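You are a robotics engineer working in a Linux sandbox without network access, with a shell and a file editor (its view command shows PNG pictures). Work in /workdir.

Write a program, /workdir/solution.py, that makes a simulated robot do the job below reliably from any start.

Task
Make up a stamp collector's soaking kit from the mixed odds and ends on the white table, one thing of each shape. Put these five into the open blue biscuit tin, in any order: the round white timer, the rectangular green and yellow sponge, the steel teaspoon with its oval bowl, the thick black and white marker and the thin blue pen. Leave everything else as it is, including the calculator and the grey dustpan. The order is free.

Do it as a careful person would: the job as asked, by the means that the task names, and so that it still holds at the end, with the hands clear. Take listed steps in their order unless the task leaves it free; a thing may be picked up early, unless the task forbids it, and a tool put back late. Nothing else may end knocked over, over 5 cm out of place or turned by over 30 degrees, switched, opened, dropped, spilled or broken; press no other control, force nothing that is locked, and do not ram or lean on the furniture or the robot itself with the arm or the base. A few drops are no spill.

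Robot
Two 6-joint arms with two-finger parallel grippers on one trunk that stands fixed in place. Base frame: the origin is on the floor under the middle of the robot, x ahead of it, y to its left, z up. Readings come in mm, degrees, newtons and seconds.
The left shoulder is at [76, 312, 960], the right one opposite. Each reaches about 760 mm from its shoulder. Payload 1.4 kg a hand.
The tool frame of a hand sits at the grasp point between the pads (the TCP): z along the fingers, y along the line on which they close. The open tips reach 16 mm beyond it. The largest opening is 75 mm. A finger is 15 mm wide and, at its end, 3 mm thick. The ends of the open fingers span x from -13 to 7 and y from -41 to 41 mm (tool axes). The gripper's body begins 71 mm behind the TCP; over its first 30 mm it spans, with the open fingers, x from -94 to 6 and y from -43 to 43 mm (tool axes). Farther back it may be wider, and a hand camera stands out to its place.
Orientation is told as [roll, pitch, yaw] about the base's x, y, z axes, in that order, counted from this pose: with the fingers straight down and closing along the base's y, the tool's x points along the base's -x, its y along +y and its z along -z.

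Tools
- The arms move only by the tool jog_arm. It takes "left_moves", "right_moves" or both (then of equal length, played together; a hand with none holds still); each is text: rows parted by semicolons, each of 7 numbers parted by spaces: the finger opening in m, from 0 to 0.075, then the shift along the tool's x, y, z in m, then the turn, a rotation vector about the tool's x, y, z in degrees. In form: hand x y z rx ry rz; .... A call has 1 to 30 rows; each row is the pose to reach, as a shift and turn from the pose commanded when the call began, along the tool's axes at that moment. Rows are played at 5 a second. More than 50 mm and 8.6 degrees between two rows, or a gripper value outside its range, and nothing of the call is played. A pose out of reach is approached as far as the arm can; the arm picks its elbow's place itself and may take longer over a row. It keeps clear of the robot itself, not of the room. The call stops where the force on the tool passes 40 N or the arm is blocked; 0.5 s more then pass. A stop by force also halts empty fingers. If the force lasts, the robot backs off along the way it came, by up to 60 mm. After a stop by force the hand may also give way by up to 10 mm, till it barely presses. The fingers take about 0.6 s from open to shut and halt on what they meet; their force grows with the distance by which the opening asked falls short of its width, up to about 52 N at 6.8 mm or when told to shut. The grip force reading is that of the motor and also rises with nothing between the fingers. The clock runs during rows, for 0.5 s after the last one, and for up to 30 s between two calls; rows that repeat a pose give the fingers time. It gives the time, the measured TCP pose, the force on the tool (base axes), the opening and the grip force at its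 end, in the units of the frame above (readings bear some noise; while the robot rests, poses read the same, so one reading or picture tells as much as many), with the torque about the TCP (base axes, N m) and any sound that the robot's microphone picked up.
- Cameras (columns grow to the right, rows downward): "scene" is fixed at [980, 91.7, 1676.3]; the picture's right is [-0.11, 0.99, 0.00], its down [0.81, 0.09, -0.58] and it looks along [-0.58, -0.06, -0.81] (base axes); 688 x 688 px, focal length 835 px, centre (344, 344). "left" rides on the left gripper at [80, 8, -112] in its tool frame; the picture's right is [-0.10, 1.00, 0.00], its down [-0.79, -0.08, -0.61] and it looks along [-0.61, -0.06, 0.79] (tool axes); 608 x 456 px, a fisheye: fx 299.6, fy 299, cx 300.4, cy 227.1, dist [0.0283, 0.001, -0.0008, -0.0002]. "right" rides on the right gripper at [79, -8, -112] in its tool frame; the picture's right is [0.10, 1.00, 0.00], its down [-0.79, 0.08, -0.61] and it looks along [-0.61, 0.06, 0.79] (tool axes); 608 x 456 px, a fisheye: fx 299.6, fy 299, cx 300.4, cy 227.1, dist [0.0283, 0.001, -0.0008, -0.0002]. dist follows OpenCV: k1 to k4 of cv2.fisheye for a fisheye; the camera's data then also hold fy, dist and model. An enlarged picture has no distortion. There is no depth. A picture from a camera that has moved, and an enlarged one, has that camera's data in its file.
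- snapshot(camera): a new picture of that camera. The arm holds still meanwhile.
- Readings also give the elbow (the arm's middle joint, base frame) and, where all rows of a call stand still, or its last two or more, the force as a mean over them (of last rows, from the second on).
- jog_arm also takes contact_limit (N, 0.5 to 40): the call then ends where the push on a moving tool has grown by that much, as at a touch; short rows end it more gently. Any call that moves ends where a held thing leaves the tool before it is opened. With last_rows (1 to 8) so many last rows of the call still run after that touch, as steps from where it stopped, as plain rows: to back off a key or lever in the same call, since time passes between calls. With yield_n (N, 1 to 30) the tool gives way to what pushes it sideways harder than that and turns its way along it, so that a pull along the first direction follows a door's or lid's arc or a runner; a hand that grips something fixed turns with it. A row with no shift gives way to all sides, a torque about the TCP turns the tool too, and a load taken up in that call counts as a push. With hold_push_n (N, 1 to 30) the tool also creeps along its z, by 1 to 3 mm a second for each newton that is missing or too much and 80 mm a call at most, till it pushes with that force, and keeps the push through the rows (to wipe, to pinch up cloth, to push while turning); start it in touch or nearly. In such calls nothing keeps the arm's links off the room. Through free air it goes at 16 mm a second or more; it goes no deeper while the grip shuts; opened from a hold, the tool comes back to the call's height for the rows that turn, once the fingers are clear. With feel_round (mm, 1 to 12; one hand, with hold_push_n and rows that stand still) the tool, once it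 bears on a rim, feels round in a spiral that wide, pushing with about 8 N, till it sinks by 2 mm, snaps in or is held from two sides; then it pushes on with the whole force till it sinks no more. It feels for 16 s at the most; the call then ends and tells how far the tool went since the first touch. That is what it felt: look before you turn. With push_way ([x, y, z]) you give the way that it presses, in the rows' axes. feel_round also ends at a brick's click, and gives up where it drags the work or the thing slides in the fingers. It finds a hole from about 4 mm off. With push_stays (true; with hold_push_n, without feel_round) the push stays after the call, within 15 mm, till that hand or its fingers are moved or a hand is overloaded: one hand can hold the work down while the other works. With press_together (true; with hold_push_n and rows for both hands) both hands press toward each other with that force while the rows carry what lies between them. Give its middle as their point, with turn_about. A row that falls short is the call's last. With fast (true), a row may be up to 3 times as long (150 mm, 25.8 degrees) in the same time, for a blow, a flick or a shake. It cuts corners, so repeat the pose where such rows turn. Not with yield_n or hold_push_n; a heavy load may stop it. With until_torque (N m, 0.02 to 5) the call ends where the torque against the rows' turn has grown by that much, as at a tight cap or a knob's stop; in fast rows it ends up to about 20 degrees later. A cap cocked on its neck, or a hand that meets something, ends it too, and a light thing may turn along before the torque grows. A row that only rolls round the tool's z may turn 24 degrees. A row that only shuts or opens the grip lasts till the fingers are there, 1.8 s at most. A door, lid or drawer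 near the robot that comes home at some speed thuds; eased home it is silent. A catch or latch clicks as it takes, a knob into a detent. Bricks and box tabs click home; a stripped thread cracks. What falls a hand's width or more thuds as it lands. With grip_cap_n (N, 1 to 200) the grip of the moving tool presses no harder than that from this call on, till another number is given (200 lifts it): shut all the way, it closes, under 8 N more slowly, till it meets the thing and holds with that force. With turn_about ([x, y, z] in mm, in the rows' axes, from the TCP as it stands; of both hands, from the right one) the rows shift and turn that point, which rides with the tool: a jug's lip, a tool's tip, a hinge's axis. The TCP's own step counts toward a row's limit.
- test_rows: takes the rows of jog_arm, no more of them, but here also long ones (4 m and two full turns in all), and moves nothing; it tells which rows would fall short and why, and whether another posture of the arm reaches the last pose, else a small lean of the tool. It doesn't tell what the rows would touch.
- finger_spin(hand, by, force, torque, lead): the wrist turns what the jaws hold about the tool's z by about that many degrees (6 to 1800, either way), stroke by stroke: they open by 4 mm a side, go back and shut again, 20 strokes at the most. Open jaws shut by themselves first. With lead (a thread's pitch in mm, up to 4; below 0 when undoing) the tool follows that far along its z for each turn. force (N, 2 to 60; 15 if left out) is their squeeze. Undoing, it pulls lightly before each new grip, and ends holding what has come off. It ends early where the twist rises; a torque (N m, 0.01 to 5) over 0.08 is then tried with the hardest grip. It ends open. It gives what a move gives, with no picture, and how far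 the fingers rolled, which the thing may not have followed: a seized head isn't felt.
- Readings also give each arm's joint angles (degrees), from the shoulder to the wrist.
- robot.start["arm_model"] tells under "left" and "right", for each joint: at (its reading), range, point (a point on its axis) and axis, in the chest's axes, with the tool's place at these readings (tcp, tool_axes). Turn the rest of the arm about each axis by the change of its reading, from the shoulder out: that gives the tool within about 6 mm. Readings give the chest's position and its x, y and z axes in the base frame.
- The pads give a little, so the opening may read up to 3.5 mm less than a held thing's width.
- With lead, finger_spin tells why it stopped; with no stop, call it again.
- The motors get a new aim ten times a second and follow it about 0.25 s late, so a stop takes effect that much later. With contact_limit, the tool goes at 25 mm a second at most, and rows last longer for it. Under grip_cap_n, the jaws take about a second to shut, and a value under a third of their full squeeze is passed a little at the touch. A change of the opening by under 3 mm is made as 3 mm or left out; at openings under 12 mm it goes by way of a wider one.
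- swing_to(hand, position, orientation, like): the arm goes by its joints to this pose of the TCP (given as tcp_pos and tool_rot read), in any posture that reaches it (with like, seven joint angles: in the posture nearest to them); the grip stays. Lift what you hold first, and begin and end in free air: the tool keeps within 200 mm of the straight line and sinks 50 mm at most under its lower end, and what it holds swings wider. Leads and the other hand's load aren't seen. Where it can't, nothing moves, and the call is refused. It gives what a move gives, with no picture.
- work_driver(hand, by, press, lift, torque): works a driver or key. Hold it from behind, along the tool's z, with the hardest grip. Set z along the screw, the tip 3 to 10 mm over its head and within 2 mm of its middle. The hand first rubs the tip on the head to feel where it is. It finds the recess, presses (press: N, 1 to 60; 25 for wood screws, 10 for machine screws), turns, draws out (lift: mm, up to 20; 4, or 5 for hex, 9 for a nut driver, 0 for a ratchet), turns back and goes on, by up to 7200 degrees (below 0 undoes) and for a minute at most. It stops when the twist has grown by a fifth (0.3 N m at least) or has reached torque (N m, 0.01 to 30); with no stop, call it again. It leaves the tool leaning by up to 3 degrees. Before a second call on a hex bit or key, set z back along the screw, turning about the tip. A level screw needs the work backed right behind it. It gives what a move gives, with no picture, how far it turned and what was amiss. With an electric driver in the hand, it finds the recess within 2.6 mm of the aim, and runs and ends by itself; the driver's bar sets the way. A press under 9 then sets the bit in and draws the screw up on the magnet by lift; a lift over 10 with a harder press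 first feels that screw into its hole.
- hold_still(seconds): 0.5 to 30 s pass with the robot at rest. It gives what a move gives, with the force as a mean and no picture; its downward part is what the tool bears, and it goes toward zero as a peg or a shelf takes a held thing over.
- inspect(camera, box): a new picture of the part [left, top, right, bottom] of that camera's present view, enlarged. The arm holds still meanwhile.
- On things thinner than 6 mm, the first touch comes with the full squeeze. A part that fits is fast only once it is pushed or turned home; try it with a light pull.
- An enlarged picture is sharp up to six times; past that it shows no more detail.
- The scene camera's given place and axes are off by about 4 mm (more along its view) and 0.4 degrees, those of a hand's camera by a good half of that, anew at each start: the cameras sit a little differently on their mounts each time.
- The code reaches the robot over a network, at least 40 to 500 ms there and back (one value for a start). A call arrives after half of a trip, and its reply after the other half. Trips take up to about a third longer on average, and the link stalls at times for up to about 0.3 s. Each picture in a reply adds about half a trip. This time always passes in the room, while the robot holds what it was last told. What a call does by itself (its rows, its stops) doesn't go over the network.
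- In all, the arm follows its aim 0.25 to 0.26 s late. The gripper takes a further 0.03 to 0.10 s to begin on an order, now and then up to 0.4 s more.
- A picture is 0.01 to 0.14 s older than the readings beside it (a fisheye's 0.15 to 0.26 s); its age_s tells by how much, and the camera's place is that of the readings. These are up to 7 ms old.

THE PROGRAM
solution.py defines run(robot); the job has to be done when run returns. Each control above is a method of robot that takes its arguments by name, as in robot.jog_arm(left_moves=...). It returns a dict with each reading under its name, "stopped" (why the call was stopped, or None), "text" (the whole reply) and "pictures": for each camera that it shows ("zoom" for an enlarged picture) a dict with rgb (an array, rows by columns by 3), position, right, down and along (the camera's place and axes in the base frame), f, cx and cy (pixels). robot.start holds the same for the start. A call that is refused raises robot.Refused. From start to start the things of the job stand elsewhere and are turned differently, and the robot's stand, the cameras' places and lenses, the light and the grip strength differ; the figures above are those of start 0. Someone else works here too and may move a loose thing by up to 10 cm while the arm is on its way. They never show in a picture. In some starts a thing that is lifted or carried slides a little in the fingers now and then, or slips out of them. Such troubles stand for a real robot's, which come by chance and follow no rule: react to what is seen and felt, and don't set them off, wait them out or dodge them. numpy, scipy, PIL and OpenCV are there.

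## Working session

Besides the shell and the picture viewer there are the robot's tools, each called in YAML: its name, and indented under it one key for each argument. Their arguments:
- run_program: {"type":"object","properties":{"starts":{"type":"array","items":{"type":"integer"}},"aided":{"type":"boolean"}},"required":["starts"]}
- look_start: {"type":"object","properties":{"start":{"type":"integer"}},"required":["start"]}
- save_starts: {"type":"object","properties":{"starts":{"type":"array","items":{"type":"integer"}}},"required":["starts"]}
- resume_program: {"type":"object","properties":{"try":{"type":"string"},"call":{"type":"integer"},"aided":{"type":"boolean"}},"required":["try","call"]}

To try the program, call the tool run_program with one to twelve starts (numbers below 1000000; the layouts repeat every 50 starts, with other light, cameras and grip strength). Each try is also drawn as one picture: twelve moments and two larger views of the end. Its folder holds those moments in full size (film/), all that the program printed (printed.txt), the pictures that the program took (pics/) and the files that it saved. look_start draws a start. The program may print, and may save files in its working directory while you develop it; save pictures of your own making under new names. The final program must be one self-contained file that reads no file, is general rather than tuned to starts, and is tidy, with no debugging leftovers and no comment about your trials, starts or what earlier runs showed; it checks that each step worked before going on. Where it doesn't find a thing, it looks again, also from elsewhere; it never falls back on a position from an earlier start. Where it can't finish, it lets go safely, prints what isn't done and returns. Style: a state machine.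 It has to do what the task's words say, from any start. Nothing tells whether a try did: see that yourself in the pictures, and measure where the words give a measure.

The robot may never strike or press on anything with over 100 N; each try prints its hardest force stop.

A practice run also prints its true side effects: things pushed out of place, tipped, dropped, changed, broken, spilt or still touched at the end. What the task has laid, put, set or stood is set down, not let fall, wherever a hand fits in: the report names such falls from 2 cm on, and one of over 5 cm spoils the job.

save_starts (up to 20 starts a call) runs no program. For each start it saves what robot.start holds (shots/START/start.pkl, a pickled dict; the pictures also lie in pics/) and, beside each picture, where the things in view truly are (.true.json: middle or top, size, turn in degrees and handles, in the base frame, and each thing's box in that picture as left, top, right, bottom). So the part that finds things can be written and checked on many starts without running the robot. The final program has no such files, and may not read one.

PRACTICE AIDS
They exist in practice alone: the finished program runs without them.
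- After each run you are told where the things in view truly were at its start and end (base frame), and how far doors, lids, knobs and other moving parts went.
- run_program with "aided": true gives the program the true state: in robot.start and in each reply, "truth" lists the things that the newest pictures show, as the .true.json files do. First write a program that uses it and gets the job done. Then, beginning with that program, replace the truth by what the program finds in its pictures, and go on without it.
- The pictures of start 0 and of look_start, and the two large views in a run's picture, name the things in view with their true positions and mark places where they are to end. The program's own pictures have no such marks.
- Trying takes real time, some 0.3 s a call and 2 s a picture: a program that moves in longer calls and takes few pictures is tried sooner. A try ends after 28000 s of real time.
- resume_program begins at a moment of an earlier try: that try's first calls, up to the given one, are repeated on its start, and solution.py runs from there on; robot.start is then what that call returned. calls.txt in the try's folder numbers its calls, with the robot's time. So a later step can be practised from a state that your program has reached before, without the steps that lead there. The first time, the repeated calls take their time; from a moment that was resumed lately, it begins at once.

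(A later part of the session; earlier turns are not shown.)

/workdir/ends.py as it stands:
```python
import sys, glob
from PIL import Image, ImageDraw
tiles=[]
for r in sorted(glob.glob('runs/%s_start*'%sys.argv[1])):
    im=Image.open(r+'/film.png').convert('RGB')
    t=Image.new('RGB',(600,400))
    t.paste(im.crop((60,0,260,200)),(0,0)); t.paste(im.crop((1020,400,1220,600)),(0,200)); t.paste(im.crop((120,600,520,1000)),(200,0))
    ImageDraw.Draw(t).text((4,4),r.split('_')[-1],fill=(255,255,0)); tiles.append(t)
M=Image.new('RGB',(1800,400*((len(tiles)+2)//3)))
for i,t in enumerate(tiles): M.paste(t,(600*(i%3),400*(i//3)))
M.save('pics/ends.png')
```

run_program:
  starts: [750,753,755,757,759,761,764,766,769,770,772,774]
  aided: false

```text
start 750: the program ran to its end; ended at 535 s after 372 calls; force stops 0; side effects: marker pen was let fall 3 cm into its place; picture: runs/057_start750/film.png
truly, at the start (base frame, mm): kitchen timer middle [510.0, 280.0, 771.0], turned -90.0 degrees; biscuit tin top [603.0, -73.0, 754.0], turned -7.0 degrees; sponge middle [493.0, 175.0, 770.0]; marker pen middle [570.0, 220.0, 763.0], turned -90.0 degrees; teaspoon middle [418.0, -23.0, 757.0], turned -89.0 degrees; pen middle [396.0, -262.0, 755.0], turned -35.0 degrees; dial middle [510.0, 280.0, 802.0], turned to 0.0 degrees (shut 0.0, open 355.0); biscuit tin middle [603.0, -73.0, 792.0], turned -7.0 degrees
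truly, at the end (base frame, mm): kitchen timer middle [606.0, -70.0, 810.0], turned -78.0 degrees; biscuit tin top [605.0, -77.0, 754.0], turned -6.0 degrees; sponge middle [613.0, -75.0, 777.0]; marker pen middle [623.0, -132.0, 763.0], turned 18.0 degrees
truly, parts that move: dial turns from 0 (shut) to 355 (open) degrees: 0 at the start, 0 to 0 on the way, 0 at the end
carry, teaspoon: the right arm was stopped: stopped in row 6 (right hand): the held thing left the tool; the commanded pose is now the measured one
carry, marker: no place for it
carry, marker: no place for it
All five things are in the tin.

start 753: the program ran to its end; ended at 420 s after 304 calls; force stops 0; side effects: none; picture: runs/057_start753/film.png
truly, at the start (base frame, mm): kitchen timer middle [534.0, 230.0, 771.0], turned -90.0 degrees; biscuit tin top [594.0, -137.0, 754.0], turned 85.0 degrees; sponge middle [517.0, 125.0, 770.0]; marker pen middle [594.0, 170.0, 763.0], turned -90.0 degrees; teaspoon middle [379.0, -77.0, 757.0], turned -22.0 degrees; pen middle [456.0, -333.0, 755.0], turned -146.0 degrees; biscuit tin middle [594.0, -137.0, 792.0], turned 85.0 degrees; dial middle [534.0, 230.0, 802.0], turned to 0.0 degrees (shut 0.0, open 355.0)
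truly, at the end (base frame, mm): kitchen timer middle [581.0, -108.0, 803.0], turned -76.0 degrees; biscuit tin top [594.0, -137.0, 754.0], turned 85.0 degrees; sponge middle [595.0, -98.0, 770.0]; marker pen middle [612.0, -182.0, 763.0], turned 12.0 degrees; teaspoon middle [597.0, -166.0, 761.0], turned 21.0 degrees; pen middle [593.0, -147.0, 759.0], turned -163.0 degrees
truly, parts that move: dial turns from 0 (shut) to 355 (open) degrees: 0 at the start, 0 to 0 on the way, 0 at the end
All five things are in the tin.

start 755: the program ran to its end; ended at 542 s after 364 calls; force stops 0; side effects: none; picture: runs/057_start755/film.png
truly, at the start (base frame, mm): kitchen timer middle [590.0, 186.0, 771.0], turned -90.0 degrees; biscuit tin top [683.0, -128.0, 754.0], turned 94.0 degrees; sponge middle [573.0, 81.0, 770.0]; marker pen middle [650.0, 126.0, 763.0], turned -90.0 degrees; teaspoon middle [463.0, -66.0, 757.0], turned 7.0 degrees; pen middle [528.0, -442.0, 755.0], turned 101.0 degrees
truly, at the end (base frame, mm): kitchen timer middle [678.0, -101.0, 803.0], turned -54.0 degrees; biscuit tin top [682.0, -126.0, 754.0], turned 94.0 degrees; sponge middle [676.0, -99.0, 770.0]; marker pen middle [686.0, -155.0, 764.0], turned -156.0 degrees; teaspoon middle [693.0, -172.0, 761.0], turned 17.0 degrees; pen middle [680.0, -141.0, 758.0], turned -156.0 degrees
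truly, parts that move: dial turns from 0 (shut) to 355 (open) degrees: 0 at the start, 0 to 0.1 on the way, 0 at the end
aim, teaspoon: it isn't seen as it was from above
aim, pen: it isn't seen as it was from above
All five things are in the tin.

start 757: the program ran to its end; ended at 403 s after 333 calls; force stops 0; side effects: none; picture: runs/057_start757/film.png
truly, at the start (base frame, mm): kitchen timer middle [590.0, 182.0, 771.0], turned -90.0 degrees; biscuit tin top [650.0, -148.0, 754.0], turned -90.0 degrees; sponge middle [573.0, 77.0, 770.0]; marker pen middle [650.0, 122.0, 763.0], turned -90.0 degrees; teaspoon middle [468.0, -155.0, 757.0], turned -165.0 degrees; pen middle [625.0, -403.0, 755.0], turned -16.0 degrees; biscuit tin middle [650.0, -148.0, 792.0], turned -90.0 degrees
truly, at the end (base frame, mm): kitchen timer middle [642.0, -121.0, 803.0], turned -122.0 degrees; biscuit tin top [651.0, -142.0, 754.0], turned -90.0 degrees; sponge middle [644.0, -116.0, 770.0]; marker pen middle [656.0, -170.0, 763.0], turned -173.0 degrees; teaspoon middle [661.0, -189.0, 761.0], turned -165.0 degrees; pen middle [650.0, -158.0, 758.0], turned 6.0 degrees
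truly, parts that move: dial turns from 0 (shut) to 355 (open) degrees: 0 at the start, 0 to 0 on the way, 0 at the end
All five things are in the tin.

start 759: the program ran to its end; ended at 554 s after 357 calls; force stops 0; side effects: none; picture: runs/057_start759/film.png
truly, at the start (base frame, mm): kitchen timer middle [608.0, 230.0, 771.0], turned -90.0 degrees; biscuit tin top [668.0, -100.0, 754.0], turned -90.0 degrees; sponge middle [591.0, 125.0, 770.0]; marker pen middle [668.0, 170.0, 763.0], turned -90.0 degrees; teaspoon middle [519.0, -69.0, 757.0], turned 99.0 degrees; pen middle [526.0, -354.0, 755.0], turned 115.0 degrees
truly, at the end (base frame, mm): kitchen timer middle [664.0, -65.0, 803.0], turned -73.0 degrees; biscuit tin top [667.0, -100.0, 754.0], turned -90.0 degrees; sponge middle [653.0, -66.0, 770.0]; marker pen middle [681.0, -149.0, 762.0], turned 11.0 degrees; teaspoon middle [672.0, -130.0, 761.0], turned 18.0 degrees; pen middle [666.0, -110.0, 759.0], turned -162.0 degrees
truly, parts that move: dial turns from 0 (shut) to 355 (open) degrees: 0 at the start, 0 to 0 on the way, 0 at the end
aim, sponge: it isn't seen as it was from above
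All five things are in the tin.

start 761: the program ran to its end; ended at 244 s after 206 calls; force stops 0; side effects: none; picture: runs/057_start761/film.png
truly, at the start (base frame, mm): kitchen timer middle [500.0, 180.0, 771.0], turned -90.0 degrees; biscuit tin top [529.0, -249.0, 754.0], turned 110.0 degrees; sponge middle [483.0, 75.0, 770.0]; marker pen middle [560.0, 120.0, 763.0], turned -90.0 degrees; teaspoon middle [449.0, -42.0, 757.0], turned 178.0 degrees; pen middle [460.0, -451.0, 755.0], turned -176.0 degrees; dial middle [500.0, 180.0, 802.0], turned to 0.0 degrees (shut 0.0, open 355.0); biscuit tin middle [529.0, -249.0, 792.0], turned 110.0 degrees; dustpan middle [578.0, 120.0, 782.0], turned 180.0 degrees
truly, at the end (base frame, mm): kitchen timer middle [531.0, -214.0, 803.0], turned -108.0 degrees; biscuit tin top [527.0, -251.0, 754.0], turned 109.0 degrees; sponge middle [527.0, -216.0, 770.0]; marker pen middle [533.0, -308.0, 763.0], turned -175.0 degrees; teaspoon middle [532.0, -284.0, 761.0], turned -177.0 degrees; pen middle [523.0, -265.0, 759.0], turned -174.0 degrees; dustpan middle [578.0, 120.0, 782.0], turned 180.0 degrees; dial middle [531.0, -214.0, 833.0], turned to 0.0 degrees (shut 0.0, open 355.0); biscuit tin middle [527.0, -251.0, 792.0], turned 109.0 degrees
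truly, parts that move: dial turns from 0 (shut) to 355 (open) degrees: 0 at the start, 0 to 0 on the way, 0 at the end
All five things are in the tin.

start 764: the program ran to its end; ended at 415 s after 326 calls; force stops 0; side effects: none; picture: runs/057_start764/film.png
truly, at the start (base frame, mm): kitchen timer middle [590.0, 187.0, 771.0], turned -90.0 degrees; biscuit tin top [645.0, -122.0, 754.0], turned -172.0 degrees; sponge middle [573.0, 82.0, 770.0]; marker pen middle [650.0, 127.0, 763.0], turned -90.0 degrees; teaspoon middle [466.0, -265.0, 757.0], turned -87.0 degrees; pen middle [601.0, -404.0, 755.0], turned -29.0 degrees; dial middle [590.0, 187.0, 802.0], turned to 0.0 degrees (shut 0.0, open 355.0); biscuit tin middle [645.0, -122.0, 792.0], turned -172.0 degrees
truly, at the end (base frame, mm): kitchen timer middle [647.0, -99.0, 803.0], turned -116.0 degrees; biscuit tin top [646.0, -124.0, 754.0], turned -172.0 degrees; sponge middle [635.0, -100.0, 770.0]; marker pen middle [652.0, -152.0, 768.0], turned -172.0 degrees; teaspoon middle [661.0, -166.0, 761.0], turned -168.0 degrees; pen middle [645.0, -143.0, 758.0], turned 17.0 degrees
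truly, parts that move: dial turns from 0 (shut) to 355 (open) degrees: 0 at the start, 0 to 0 on the way, 0 at the end
All five things are in the tin.

start 766: the program ran to its end; ended at 385 s after 280 calls; force stops 0; side effects: none; picture: runs/057_start766/film.png
truly, at the start (base frame, mm): kitchen timer middle [523.0, 180.0, 771.0], turned -90.0 degrees; biscuit tin top [577.0, -142.0, 754.0], turned 96.0 degrees; sponge middle [506.0, 75.0, 770.0]; marker pen middle [583.0, 120.0, 763.0], turned -90.0 degrees; teaspoon middle [368.0, -42.0, 757.0], turned 110.0 degrees; pen middle [543.0, -352.0, 755.0], turned -133.0 degrees; biscuit tin middle [577.0, -142.0, 792.0], turned 96.0 degrees; dial middle [523.0, 180.0, 802.0], turned to 0.0 degrees (shut 0.0, open 355.0)
truly, at the end (base frame, mm): kitchen timer middle [572.0, -132.0, 802.0], turned -118.0 degrees; biscuit tin top [581.0, -144.0, 754.0], turned 96.0 degrees; sponge middle [570.0, -111.0, 770.0]; marker pen middle [592.0, -172.0, 764.0], turned 29.0 degrees; teaspoon middle [593.0, -191.0, 761.0], turned 20.0 degrees; pen middle [585.0, -153.0, 758.0], turned -156.0 degrees; funnel middle [677.0, -370.0, 856.0], turned -90.0 degrees
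truly, parts that move: dial turns from 0 (shut) to 355 (open) degrees: 0 at the start, 0 to 0 on the way, 0 at the end
lift, timer: the right arm was stopped: stopped in row 2 (right hand): the held thing left the tool; the commanded pose is now the measured one
All five things are in the tin.

start 769: the program ran to its end; ended at 480 s after 365 calls; force stops 0; side effects: none; picture: runs/057_start769/film.png
truly, at the start (base frame, mm): kitchen timer middle [610.0, 180.0, 771.0], turned -90.0 degrees; biscuit tin top [638.0, -125.0, 754.0], turned 1.0 degrees; sponge middle [593.0, 75.0, 770.0]; marker pen middle [670.0, 120.0, 763.0], turned -90.0 degrees; teaspoon middle [419.0, -231.0, 757.0], turned -163.0 degrees; pen middle [543.0, -390.0, 755.0], turned 78.0 degrees; dial middle [610.0, 180.0, 802.0], turned to 0.0 degrees (shut 0.0, open 355.0); biscuit tin middle [638.0, -125.0, 792.0], turned 1.0 degrees
truly, at the end (base frame, mm): kitchen timer middle [636.0, -99.0, 803.0], turned -82.0 degrees; sponge middle [629.0, -97.0, 770.0]; marker pen middle [651.0, -150.0, 764.0], turned 9.0 degrees; teaspoon middle [655.0, -171.0, 761.0], turned -165.0 degrees; pen middle [645.0, -138.0, 758.0], turned 9.0 degrees
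truly, parts that move: dial turns from 0 (shut) to 355 (open) degrees: 0 at the start, 0 to 0 on the way, 0 at the end
grip, sponge: the hand met something 11 mm early
All five things are in the tin.

start 770: the program ran to its end; ended at 480 s after 358 calls; force stops 0; side effects: none; picture: runs/057_start770/film.png
truly, at the start (base frame, mm): kitchen timer middle [618.0, 230.0, 771.0], turned -90.0 degrees; biscuit tin top [705.0, -91.0, 754.0], turned -96.0 degrees; sponge middle [601.0, 125.0, 770.0]; marker pen middle [678.0, 170.0, 763.0], turned -90.0 degrees; teaspoon middle [469.0, -99.0, 757.0], turned -59.0 degrees; pen middle [520.0, -268.0, 755.0], turned 13.0 degrees
truly, at the end (base frame, mm): kitchen timer middle [687.0, -73.0, 807.0], turned -96.0 degrees; biscuit tin top [705.0, -92.0, 754.0], turned -96.0 degrees; sponge middle [702.0, -70.0, 775.0]; marker pen middle [723.0, -137.0, 763.0], turned -158.0 degrees; teaspoon middle [703.0, -119.0, 761.0], turned 17.0 degrees
truly, parts that move: dial turns from 0 (shut) to 355 (open) degrees: 0 at the start, 0 to 0 on the way, 0 at the end
aim, pen: it isn't seen as it was from above
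All five things are in the tin.

start 772: the program ran to its end; ended at 433 s after 326 calls; force stops 0; side effects: none; picture: runs/057_start772/film.png
truly, at the start (base frame, mm): kitchen timer middle [540.0, 190.0, 771.0], turned -90.0 degrees; biscuit tin top [582.0, -130.0, 754.0], turned -101.0 degrees; sponge middle [523.0, 85.0, 770.0]; marker pen middle [600.0, 130.0, 763.0], turned -90.0 degrees; teaspoon middle [396.0, -155.0, 757.0], turned -55.0 degrees; pen middle [541.0, -364.0, 755.0], turned -68.0 degrees; biscuit tin middle [582.0, -130.0, 792.0], turned -101.0 degrees; dial middle [540.0, 190.0, 802.0], turned to 0.0 degrees (shut 0.0, open 355.0)
truly, at the end (base frame, mm): kitchen timer middle [581.0, -95.0, 803.0], turned -105.0 degrees; biscuit tin top [583.0, -131.0, 754.0], turned -101.0 degrees; sponge middle [568.0, -93.0, 770.0]; marker pen middle [590.0, -178.0, 764.0], turned -173.0 degrees; teaspoon middle [579.0, -163.0, 761.0], turned 16.0 degrees; pen middle [581.0, -139.0, 759.0], turned 18.0 degrees
truly, parts that move: dial turns from 0 (shut) to 355 (open) degrees: 0 at the start, 0 to 0 on the way, 0 at the end
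All five things are in the tin.

start 774: the program ran to its end; ended at 312 s after 242 calls; force stops 0; side effects: none; picture: runs/057_start774/film.png
truly, at the start (base frame, mm): kitchen timer middle [540.0, 182.0, 771.0], turned -90.0 degrees; biscuit tin top [600.0, -148.0, 754.0], turned -90.0 degrees; sponge middle [523.0, 77.0, 770.0]; marker pen middle [600.0, 122.0, 763.0], turned -90.0 degrees; teaspoon middle [403.0, -236.0, 757.0], turned 19.0 degrees; pen middle [443.0, -364.0, 755.0], turned 135.0 degrees; biscuit tin middle [600.0, -148.0, 792.0], turned -90.0 degrees; dial middle [540.0, 182.0, 802.0], turned to 0.0 degrees (shut 0.0, open 355.0)
truly, at the end (base frame, mm): kitchen timer middle [601.0, -95.0, 802.0], turned -97.0 degrees; biscuit tin top [600.0, -150.0, 754.0], turned -90.0 degrees; sponge middle [591.0, -117.0, 770.0]; marker pen middle [602.0, -172.0, 763.0], turned -167.0 degrees; teaspoon middle [604.0, -202.0, 761.0], turned 2.0 degrees; pen middle [599.0, -156.0, 759.0], turned -167.0 degrees
truly, parts that move: dial turns from 0 (shut) to 355 (open) degrees: 0 at the start, 0 to 0 on the way, 0 at the end
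All five things are in the tin.
```

```bash
cd /workdir && cp solution.py final_057.py && wc -l solution.py && python3 ends.py 057 && ls runs | tail -15
```

```text
1688 solution.py
056_start715
056_start718
056_start721
057_start750
057_start753
057_start755
057_start757
057_start759
057_start761
057_start764
057_start766
057_start769
057_start770
057_start772
057_start774
```

View /workdir/pics/ends.png

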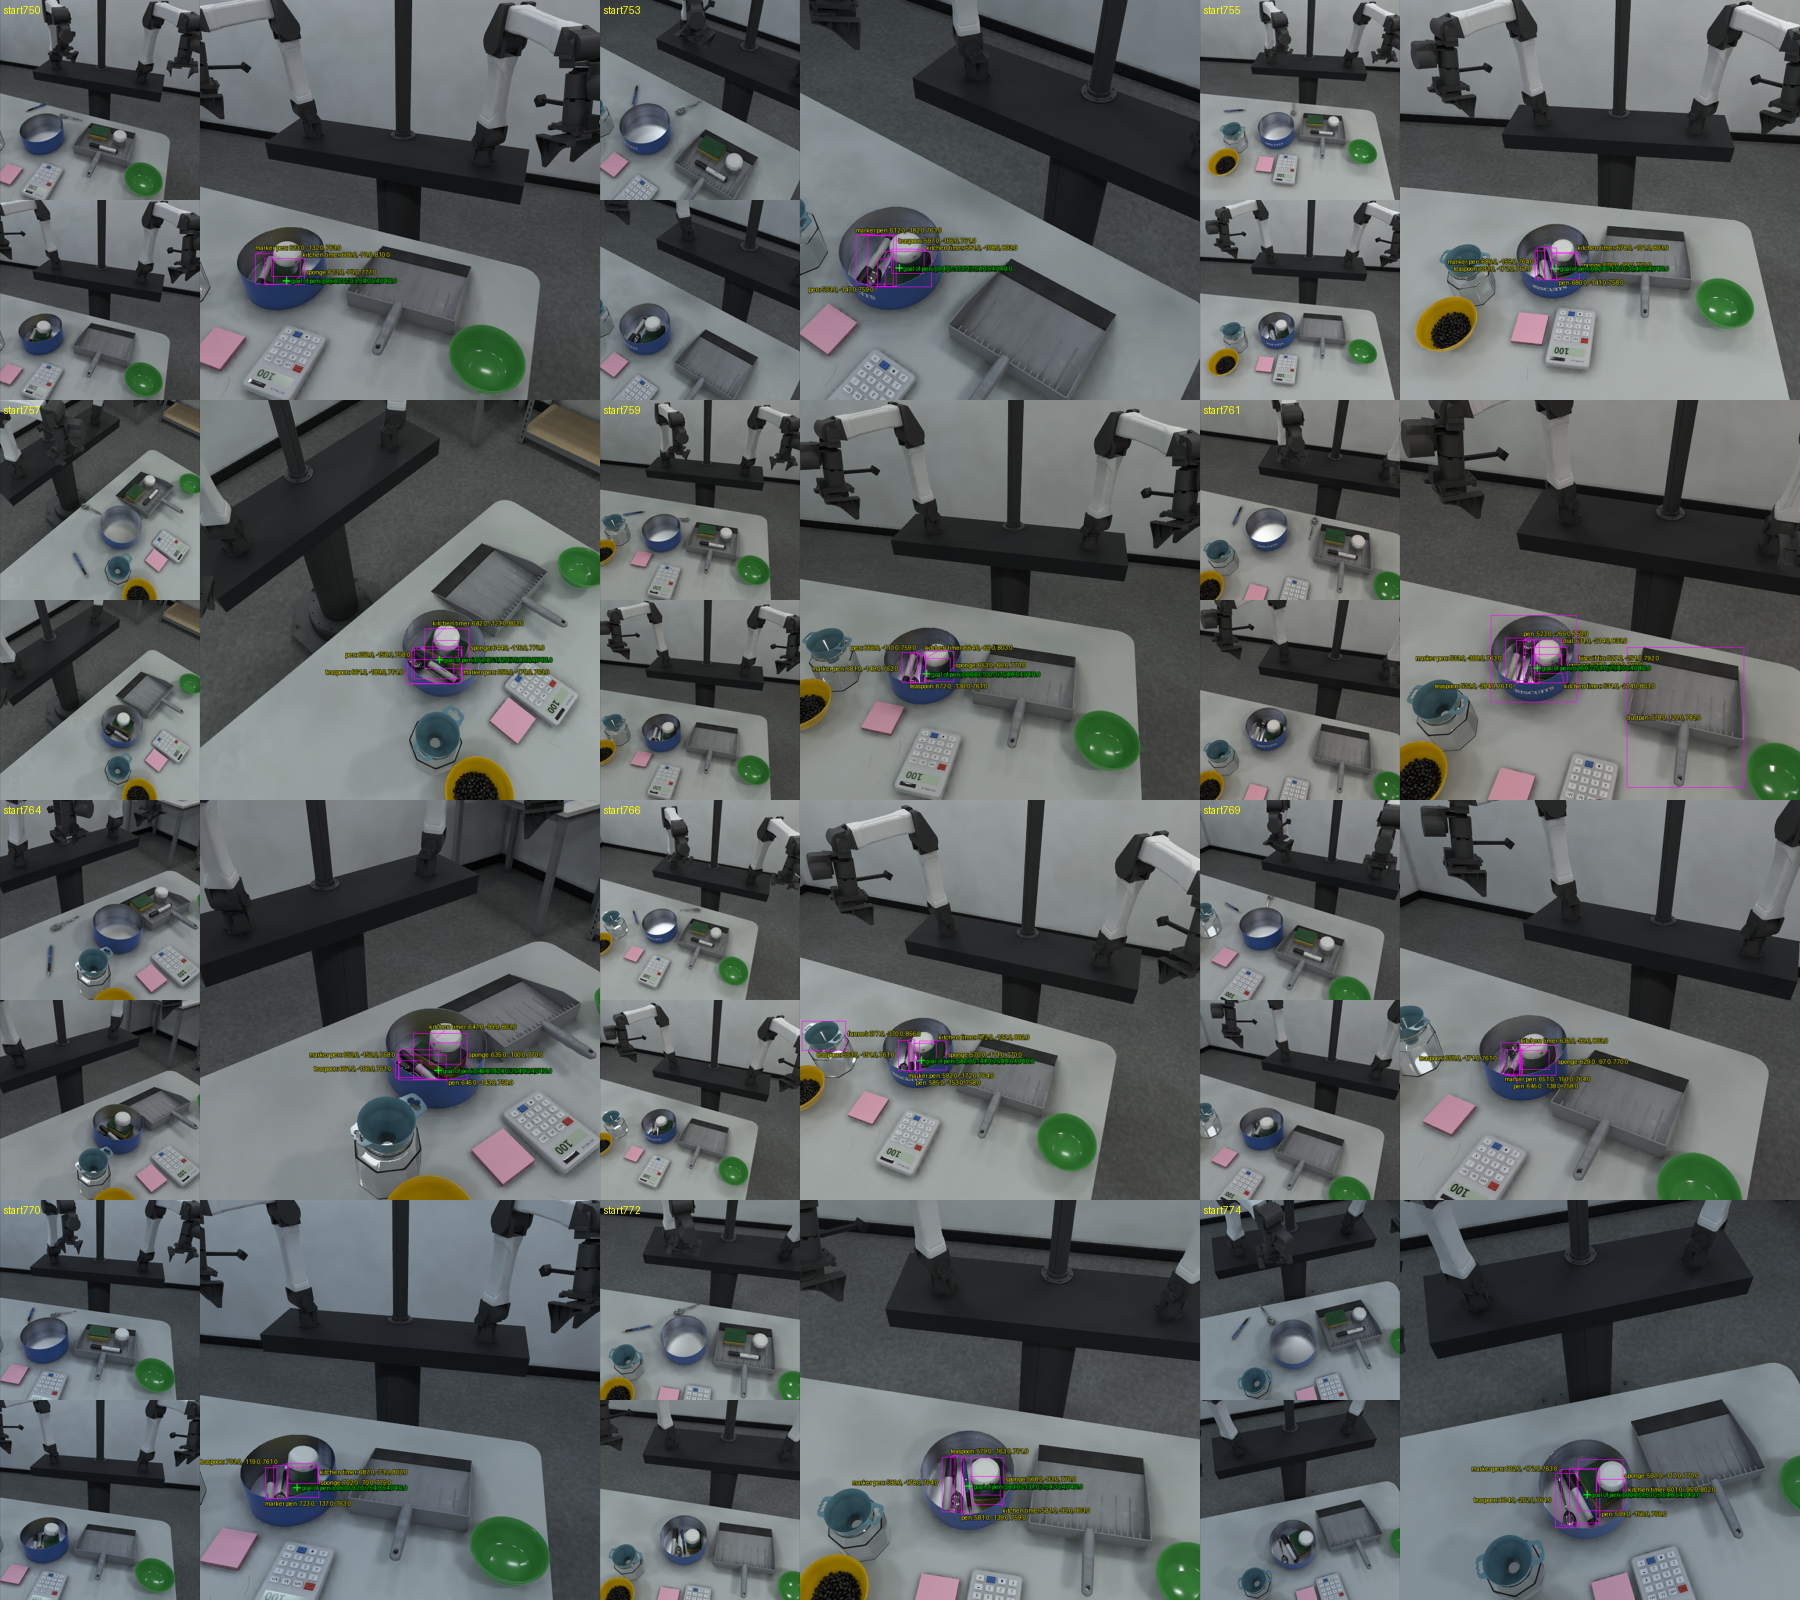

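```bash
cd /workdir && cat ends.py; ls runs/057_start750; cat runs/057_start750/out.txt | head -60
```

```text
import sys, glob
from PIL import Image, ImageDraw
tiles=[]
for r in sorted(glob.glob('runs/%s_start*'%sys.argv[1])):
    im=Image.open(r+'/film.png').convert('RGB')
    t=Image.new('RGB',(600,400))
    t.paste(im.crop((60,0,260,200)),(0,0)); t.paste(im.crop((1020,400,1220,600)),(0,200)); t.paste(im.crop((120,600,520,1000)),(200,0))
    ImageDraw.Draw(t).text((4,4),r.split('_')[-1],fill=(255,255,0)); tiles.append(t)
M=Image.new('RGB',(1800,400*((len(tiles)+2)//3)))
for i,t in enumerate(tiles): M.paste(t,(600*(i%3),400*(i//3)))
M.save('pics/ends.png')
calls.txt
film
film.png
pics
printed.txt
solution.pycat: runs/057_start750/out.txt: No such file or directory
```

```bash
cd /workdir && cat runs/057_start750/printed.txt; ls runs/057_start750/pics | grep png | tr '\n' ' '; echo; cat runs/057_start770/printed.txt; ls runs/057_start770/pics | grep png | tr '\n' ' '; cat view_pics.py
```

```text
carry, teaspoon: the right arm was stopped: stopped in row 6 (right hand): the held thing left the tool; the commanded pose is now the measured one
carry, marker: no place for it
carry, marker: no place for it
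All five things are in the tin.
000_left.png 000_right.png 000_scene.png 001_zoom.png 004_right.png 008_right.png 013_right.png 025_right.png 034_right.png 035_zoom.png 037_right.png 053_right.png 065_right.png 070_right.png 098_right.png 101_right.png 109_right.png 119_right.png 124_right.png 141_right.png 145_right.png 155_right.png 157_right.png 159_right.png 170_right.png 175_right.png 178_right.png 189_right.png 193_right.png 194_zoom.png 195_scene.png 200_left.png 207_left.png 219_left.png 225_left.png 235_left.png 241_right.png 249_right.png 260_right.png 265_right.png 267_right.png 272_right.png 287_right.png 291_right.png 301_right.png 303_right.png 316_right.png 319_right.png 332_right.png 336_left.png 341_left.png 353_left.png 356_left.png 372_left.png 378_right.png 384_right.png 395_right.png 398_right.png 410_right.png 414_right.png 417_scene.png 
aim, pen: it isn't seen as it was from above
All five things are in the tin.
000_left.png 000_right.png 000_scene.png 001_zoom.png 004_right.png 007_right.png 016_right.png 028_right.png 034_right.png 052_right.png 055_right.png 065_right.png 066_zoom.png 074_right.png 078_right.png 086_right.png 098_right.png 101_right.png 118_right.png 122_left.png 127_left.png 129_left.png 141_left.png 144_left.png 161_left.png 164_left.png 169_right.png 177_right.png 186_right.png 191_right.png 205_right.png 208_right.png 213_left.png 224_left.png 226_left.png 240_left.png 245_left.png 248_left.png 250_left.png 265_left.png 270_right.png 277_right.png 289_right.png 294_right.png 310_right.png 315_left.png 318_left.png 330_left.png 334_left.png 349_left.png 354_right.png 361_right.png 374_right.png 377_right.png 391_right.png 392_zoom.png 397_right.png 399_scene.png import sys, glob
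from PIL import Image, ImageDraw
run=sys.argv[1]; names=sys.argv[2:]
fs=[glob.glob(f'runs/{run}/pics/{int(n):03d}_*.png')[0] if n.isdigit() else f'runs/{run}/pics/{n}.png' for n in names]
W,H=456,342
M=Image.new('RGB',(W*4,H*((len(fs)+3)//4)))
for i,f in enumerate(fs):
    im=Image.open(f).convert('RGB'); im.thumbnail((W,H),Image.LANCZOS); ImageDraw.Draw(im).text((4,4),f.split('/')[-1],fill=(255,255,0)); M.paste(im,(W*(i%4),H*(i//4)))
M.save('pics/m.png')
```

View /workdir/runs/057_start750/film.png

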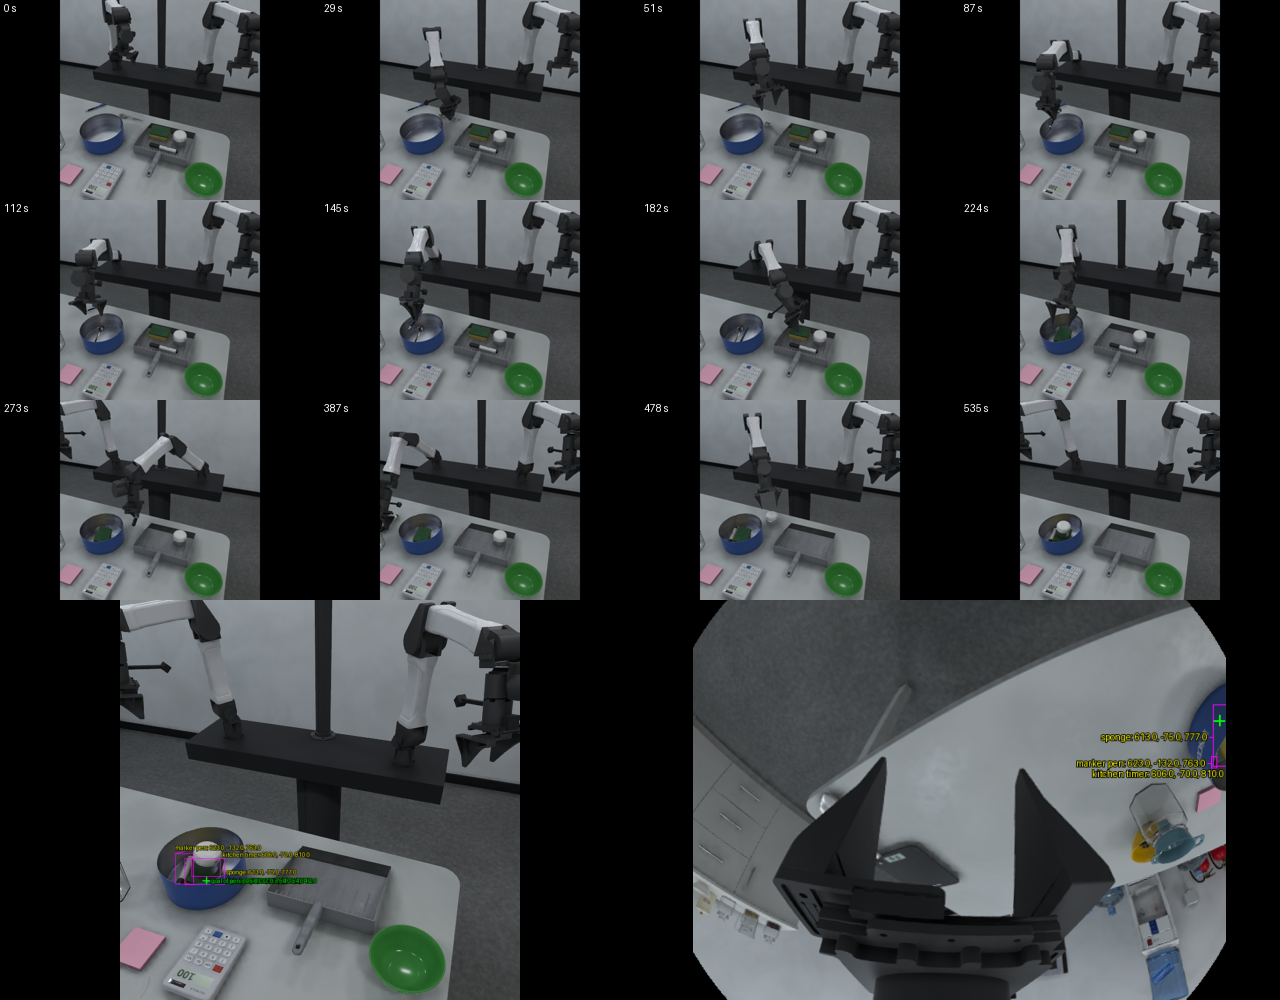

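```bash
cd /workdir && python3 view_pics.py 057_start750 101 119 124 141 145 155 189 193 241 265 267 272 287 291 301 303 316 319 332 414
```

```text
(no output)
```

View /workdir/pics/m.png

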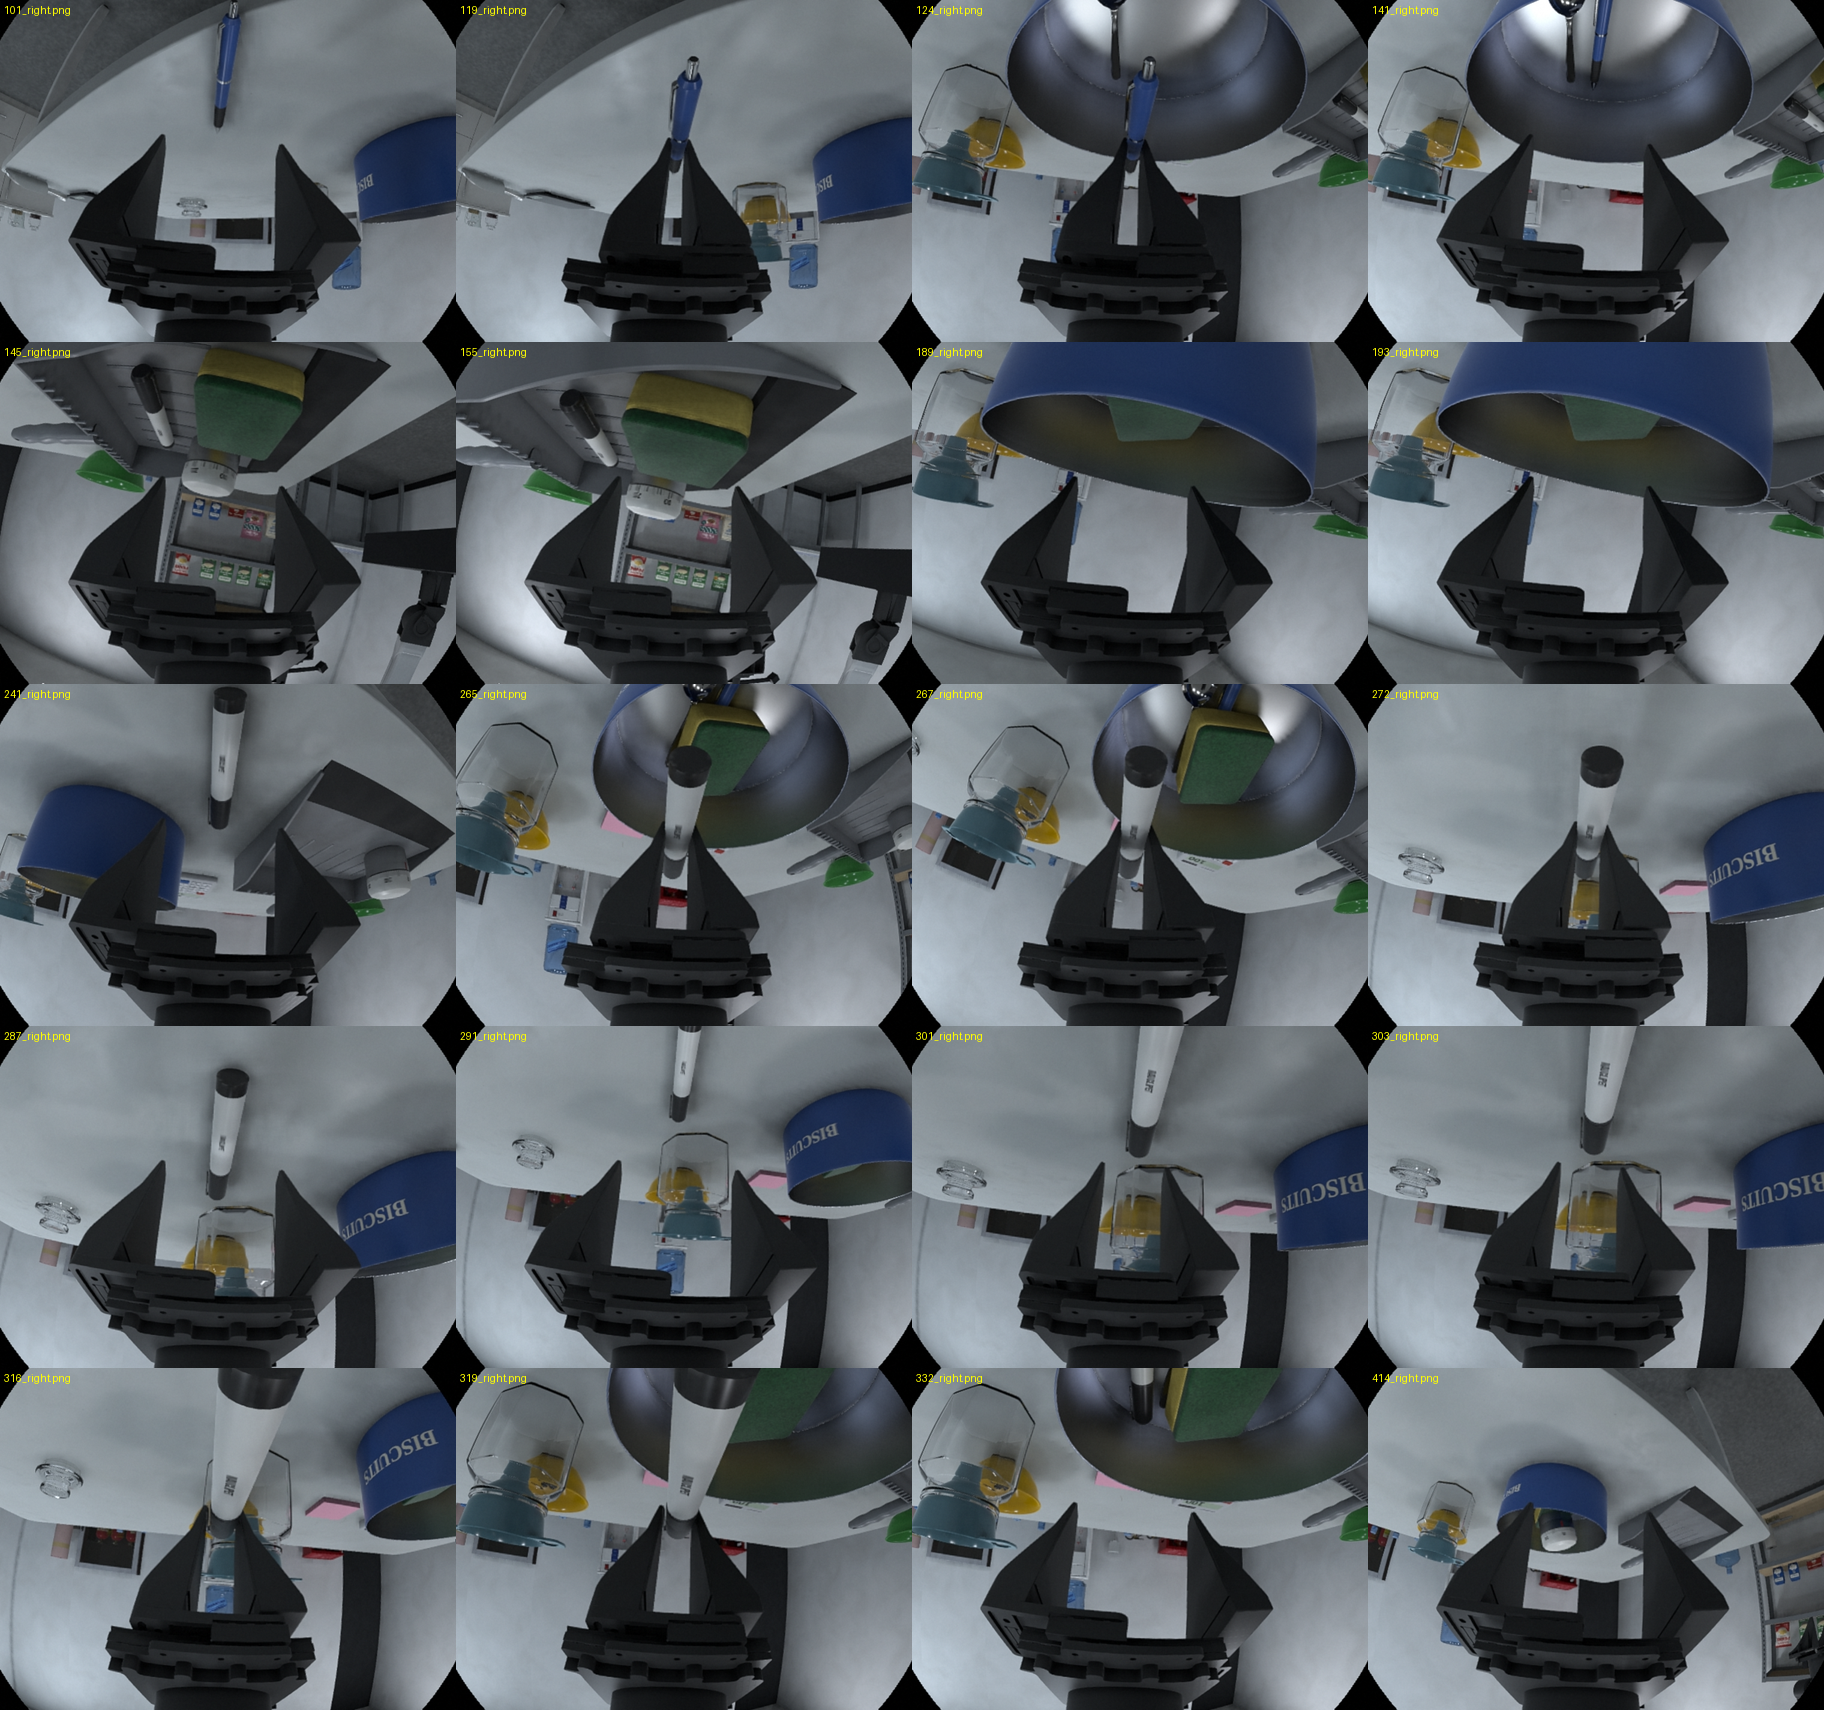

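```bash
cd /workdir && python3 view_pics.py 057_start770 052 055 118 191 205 208 294 310 377 391 392 397
```

```text
(no output)
```

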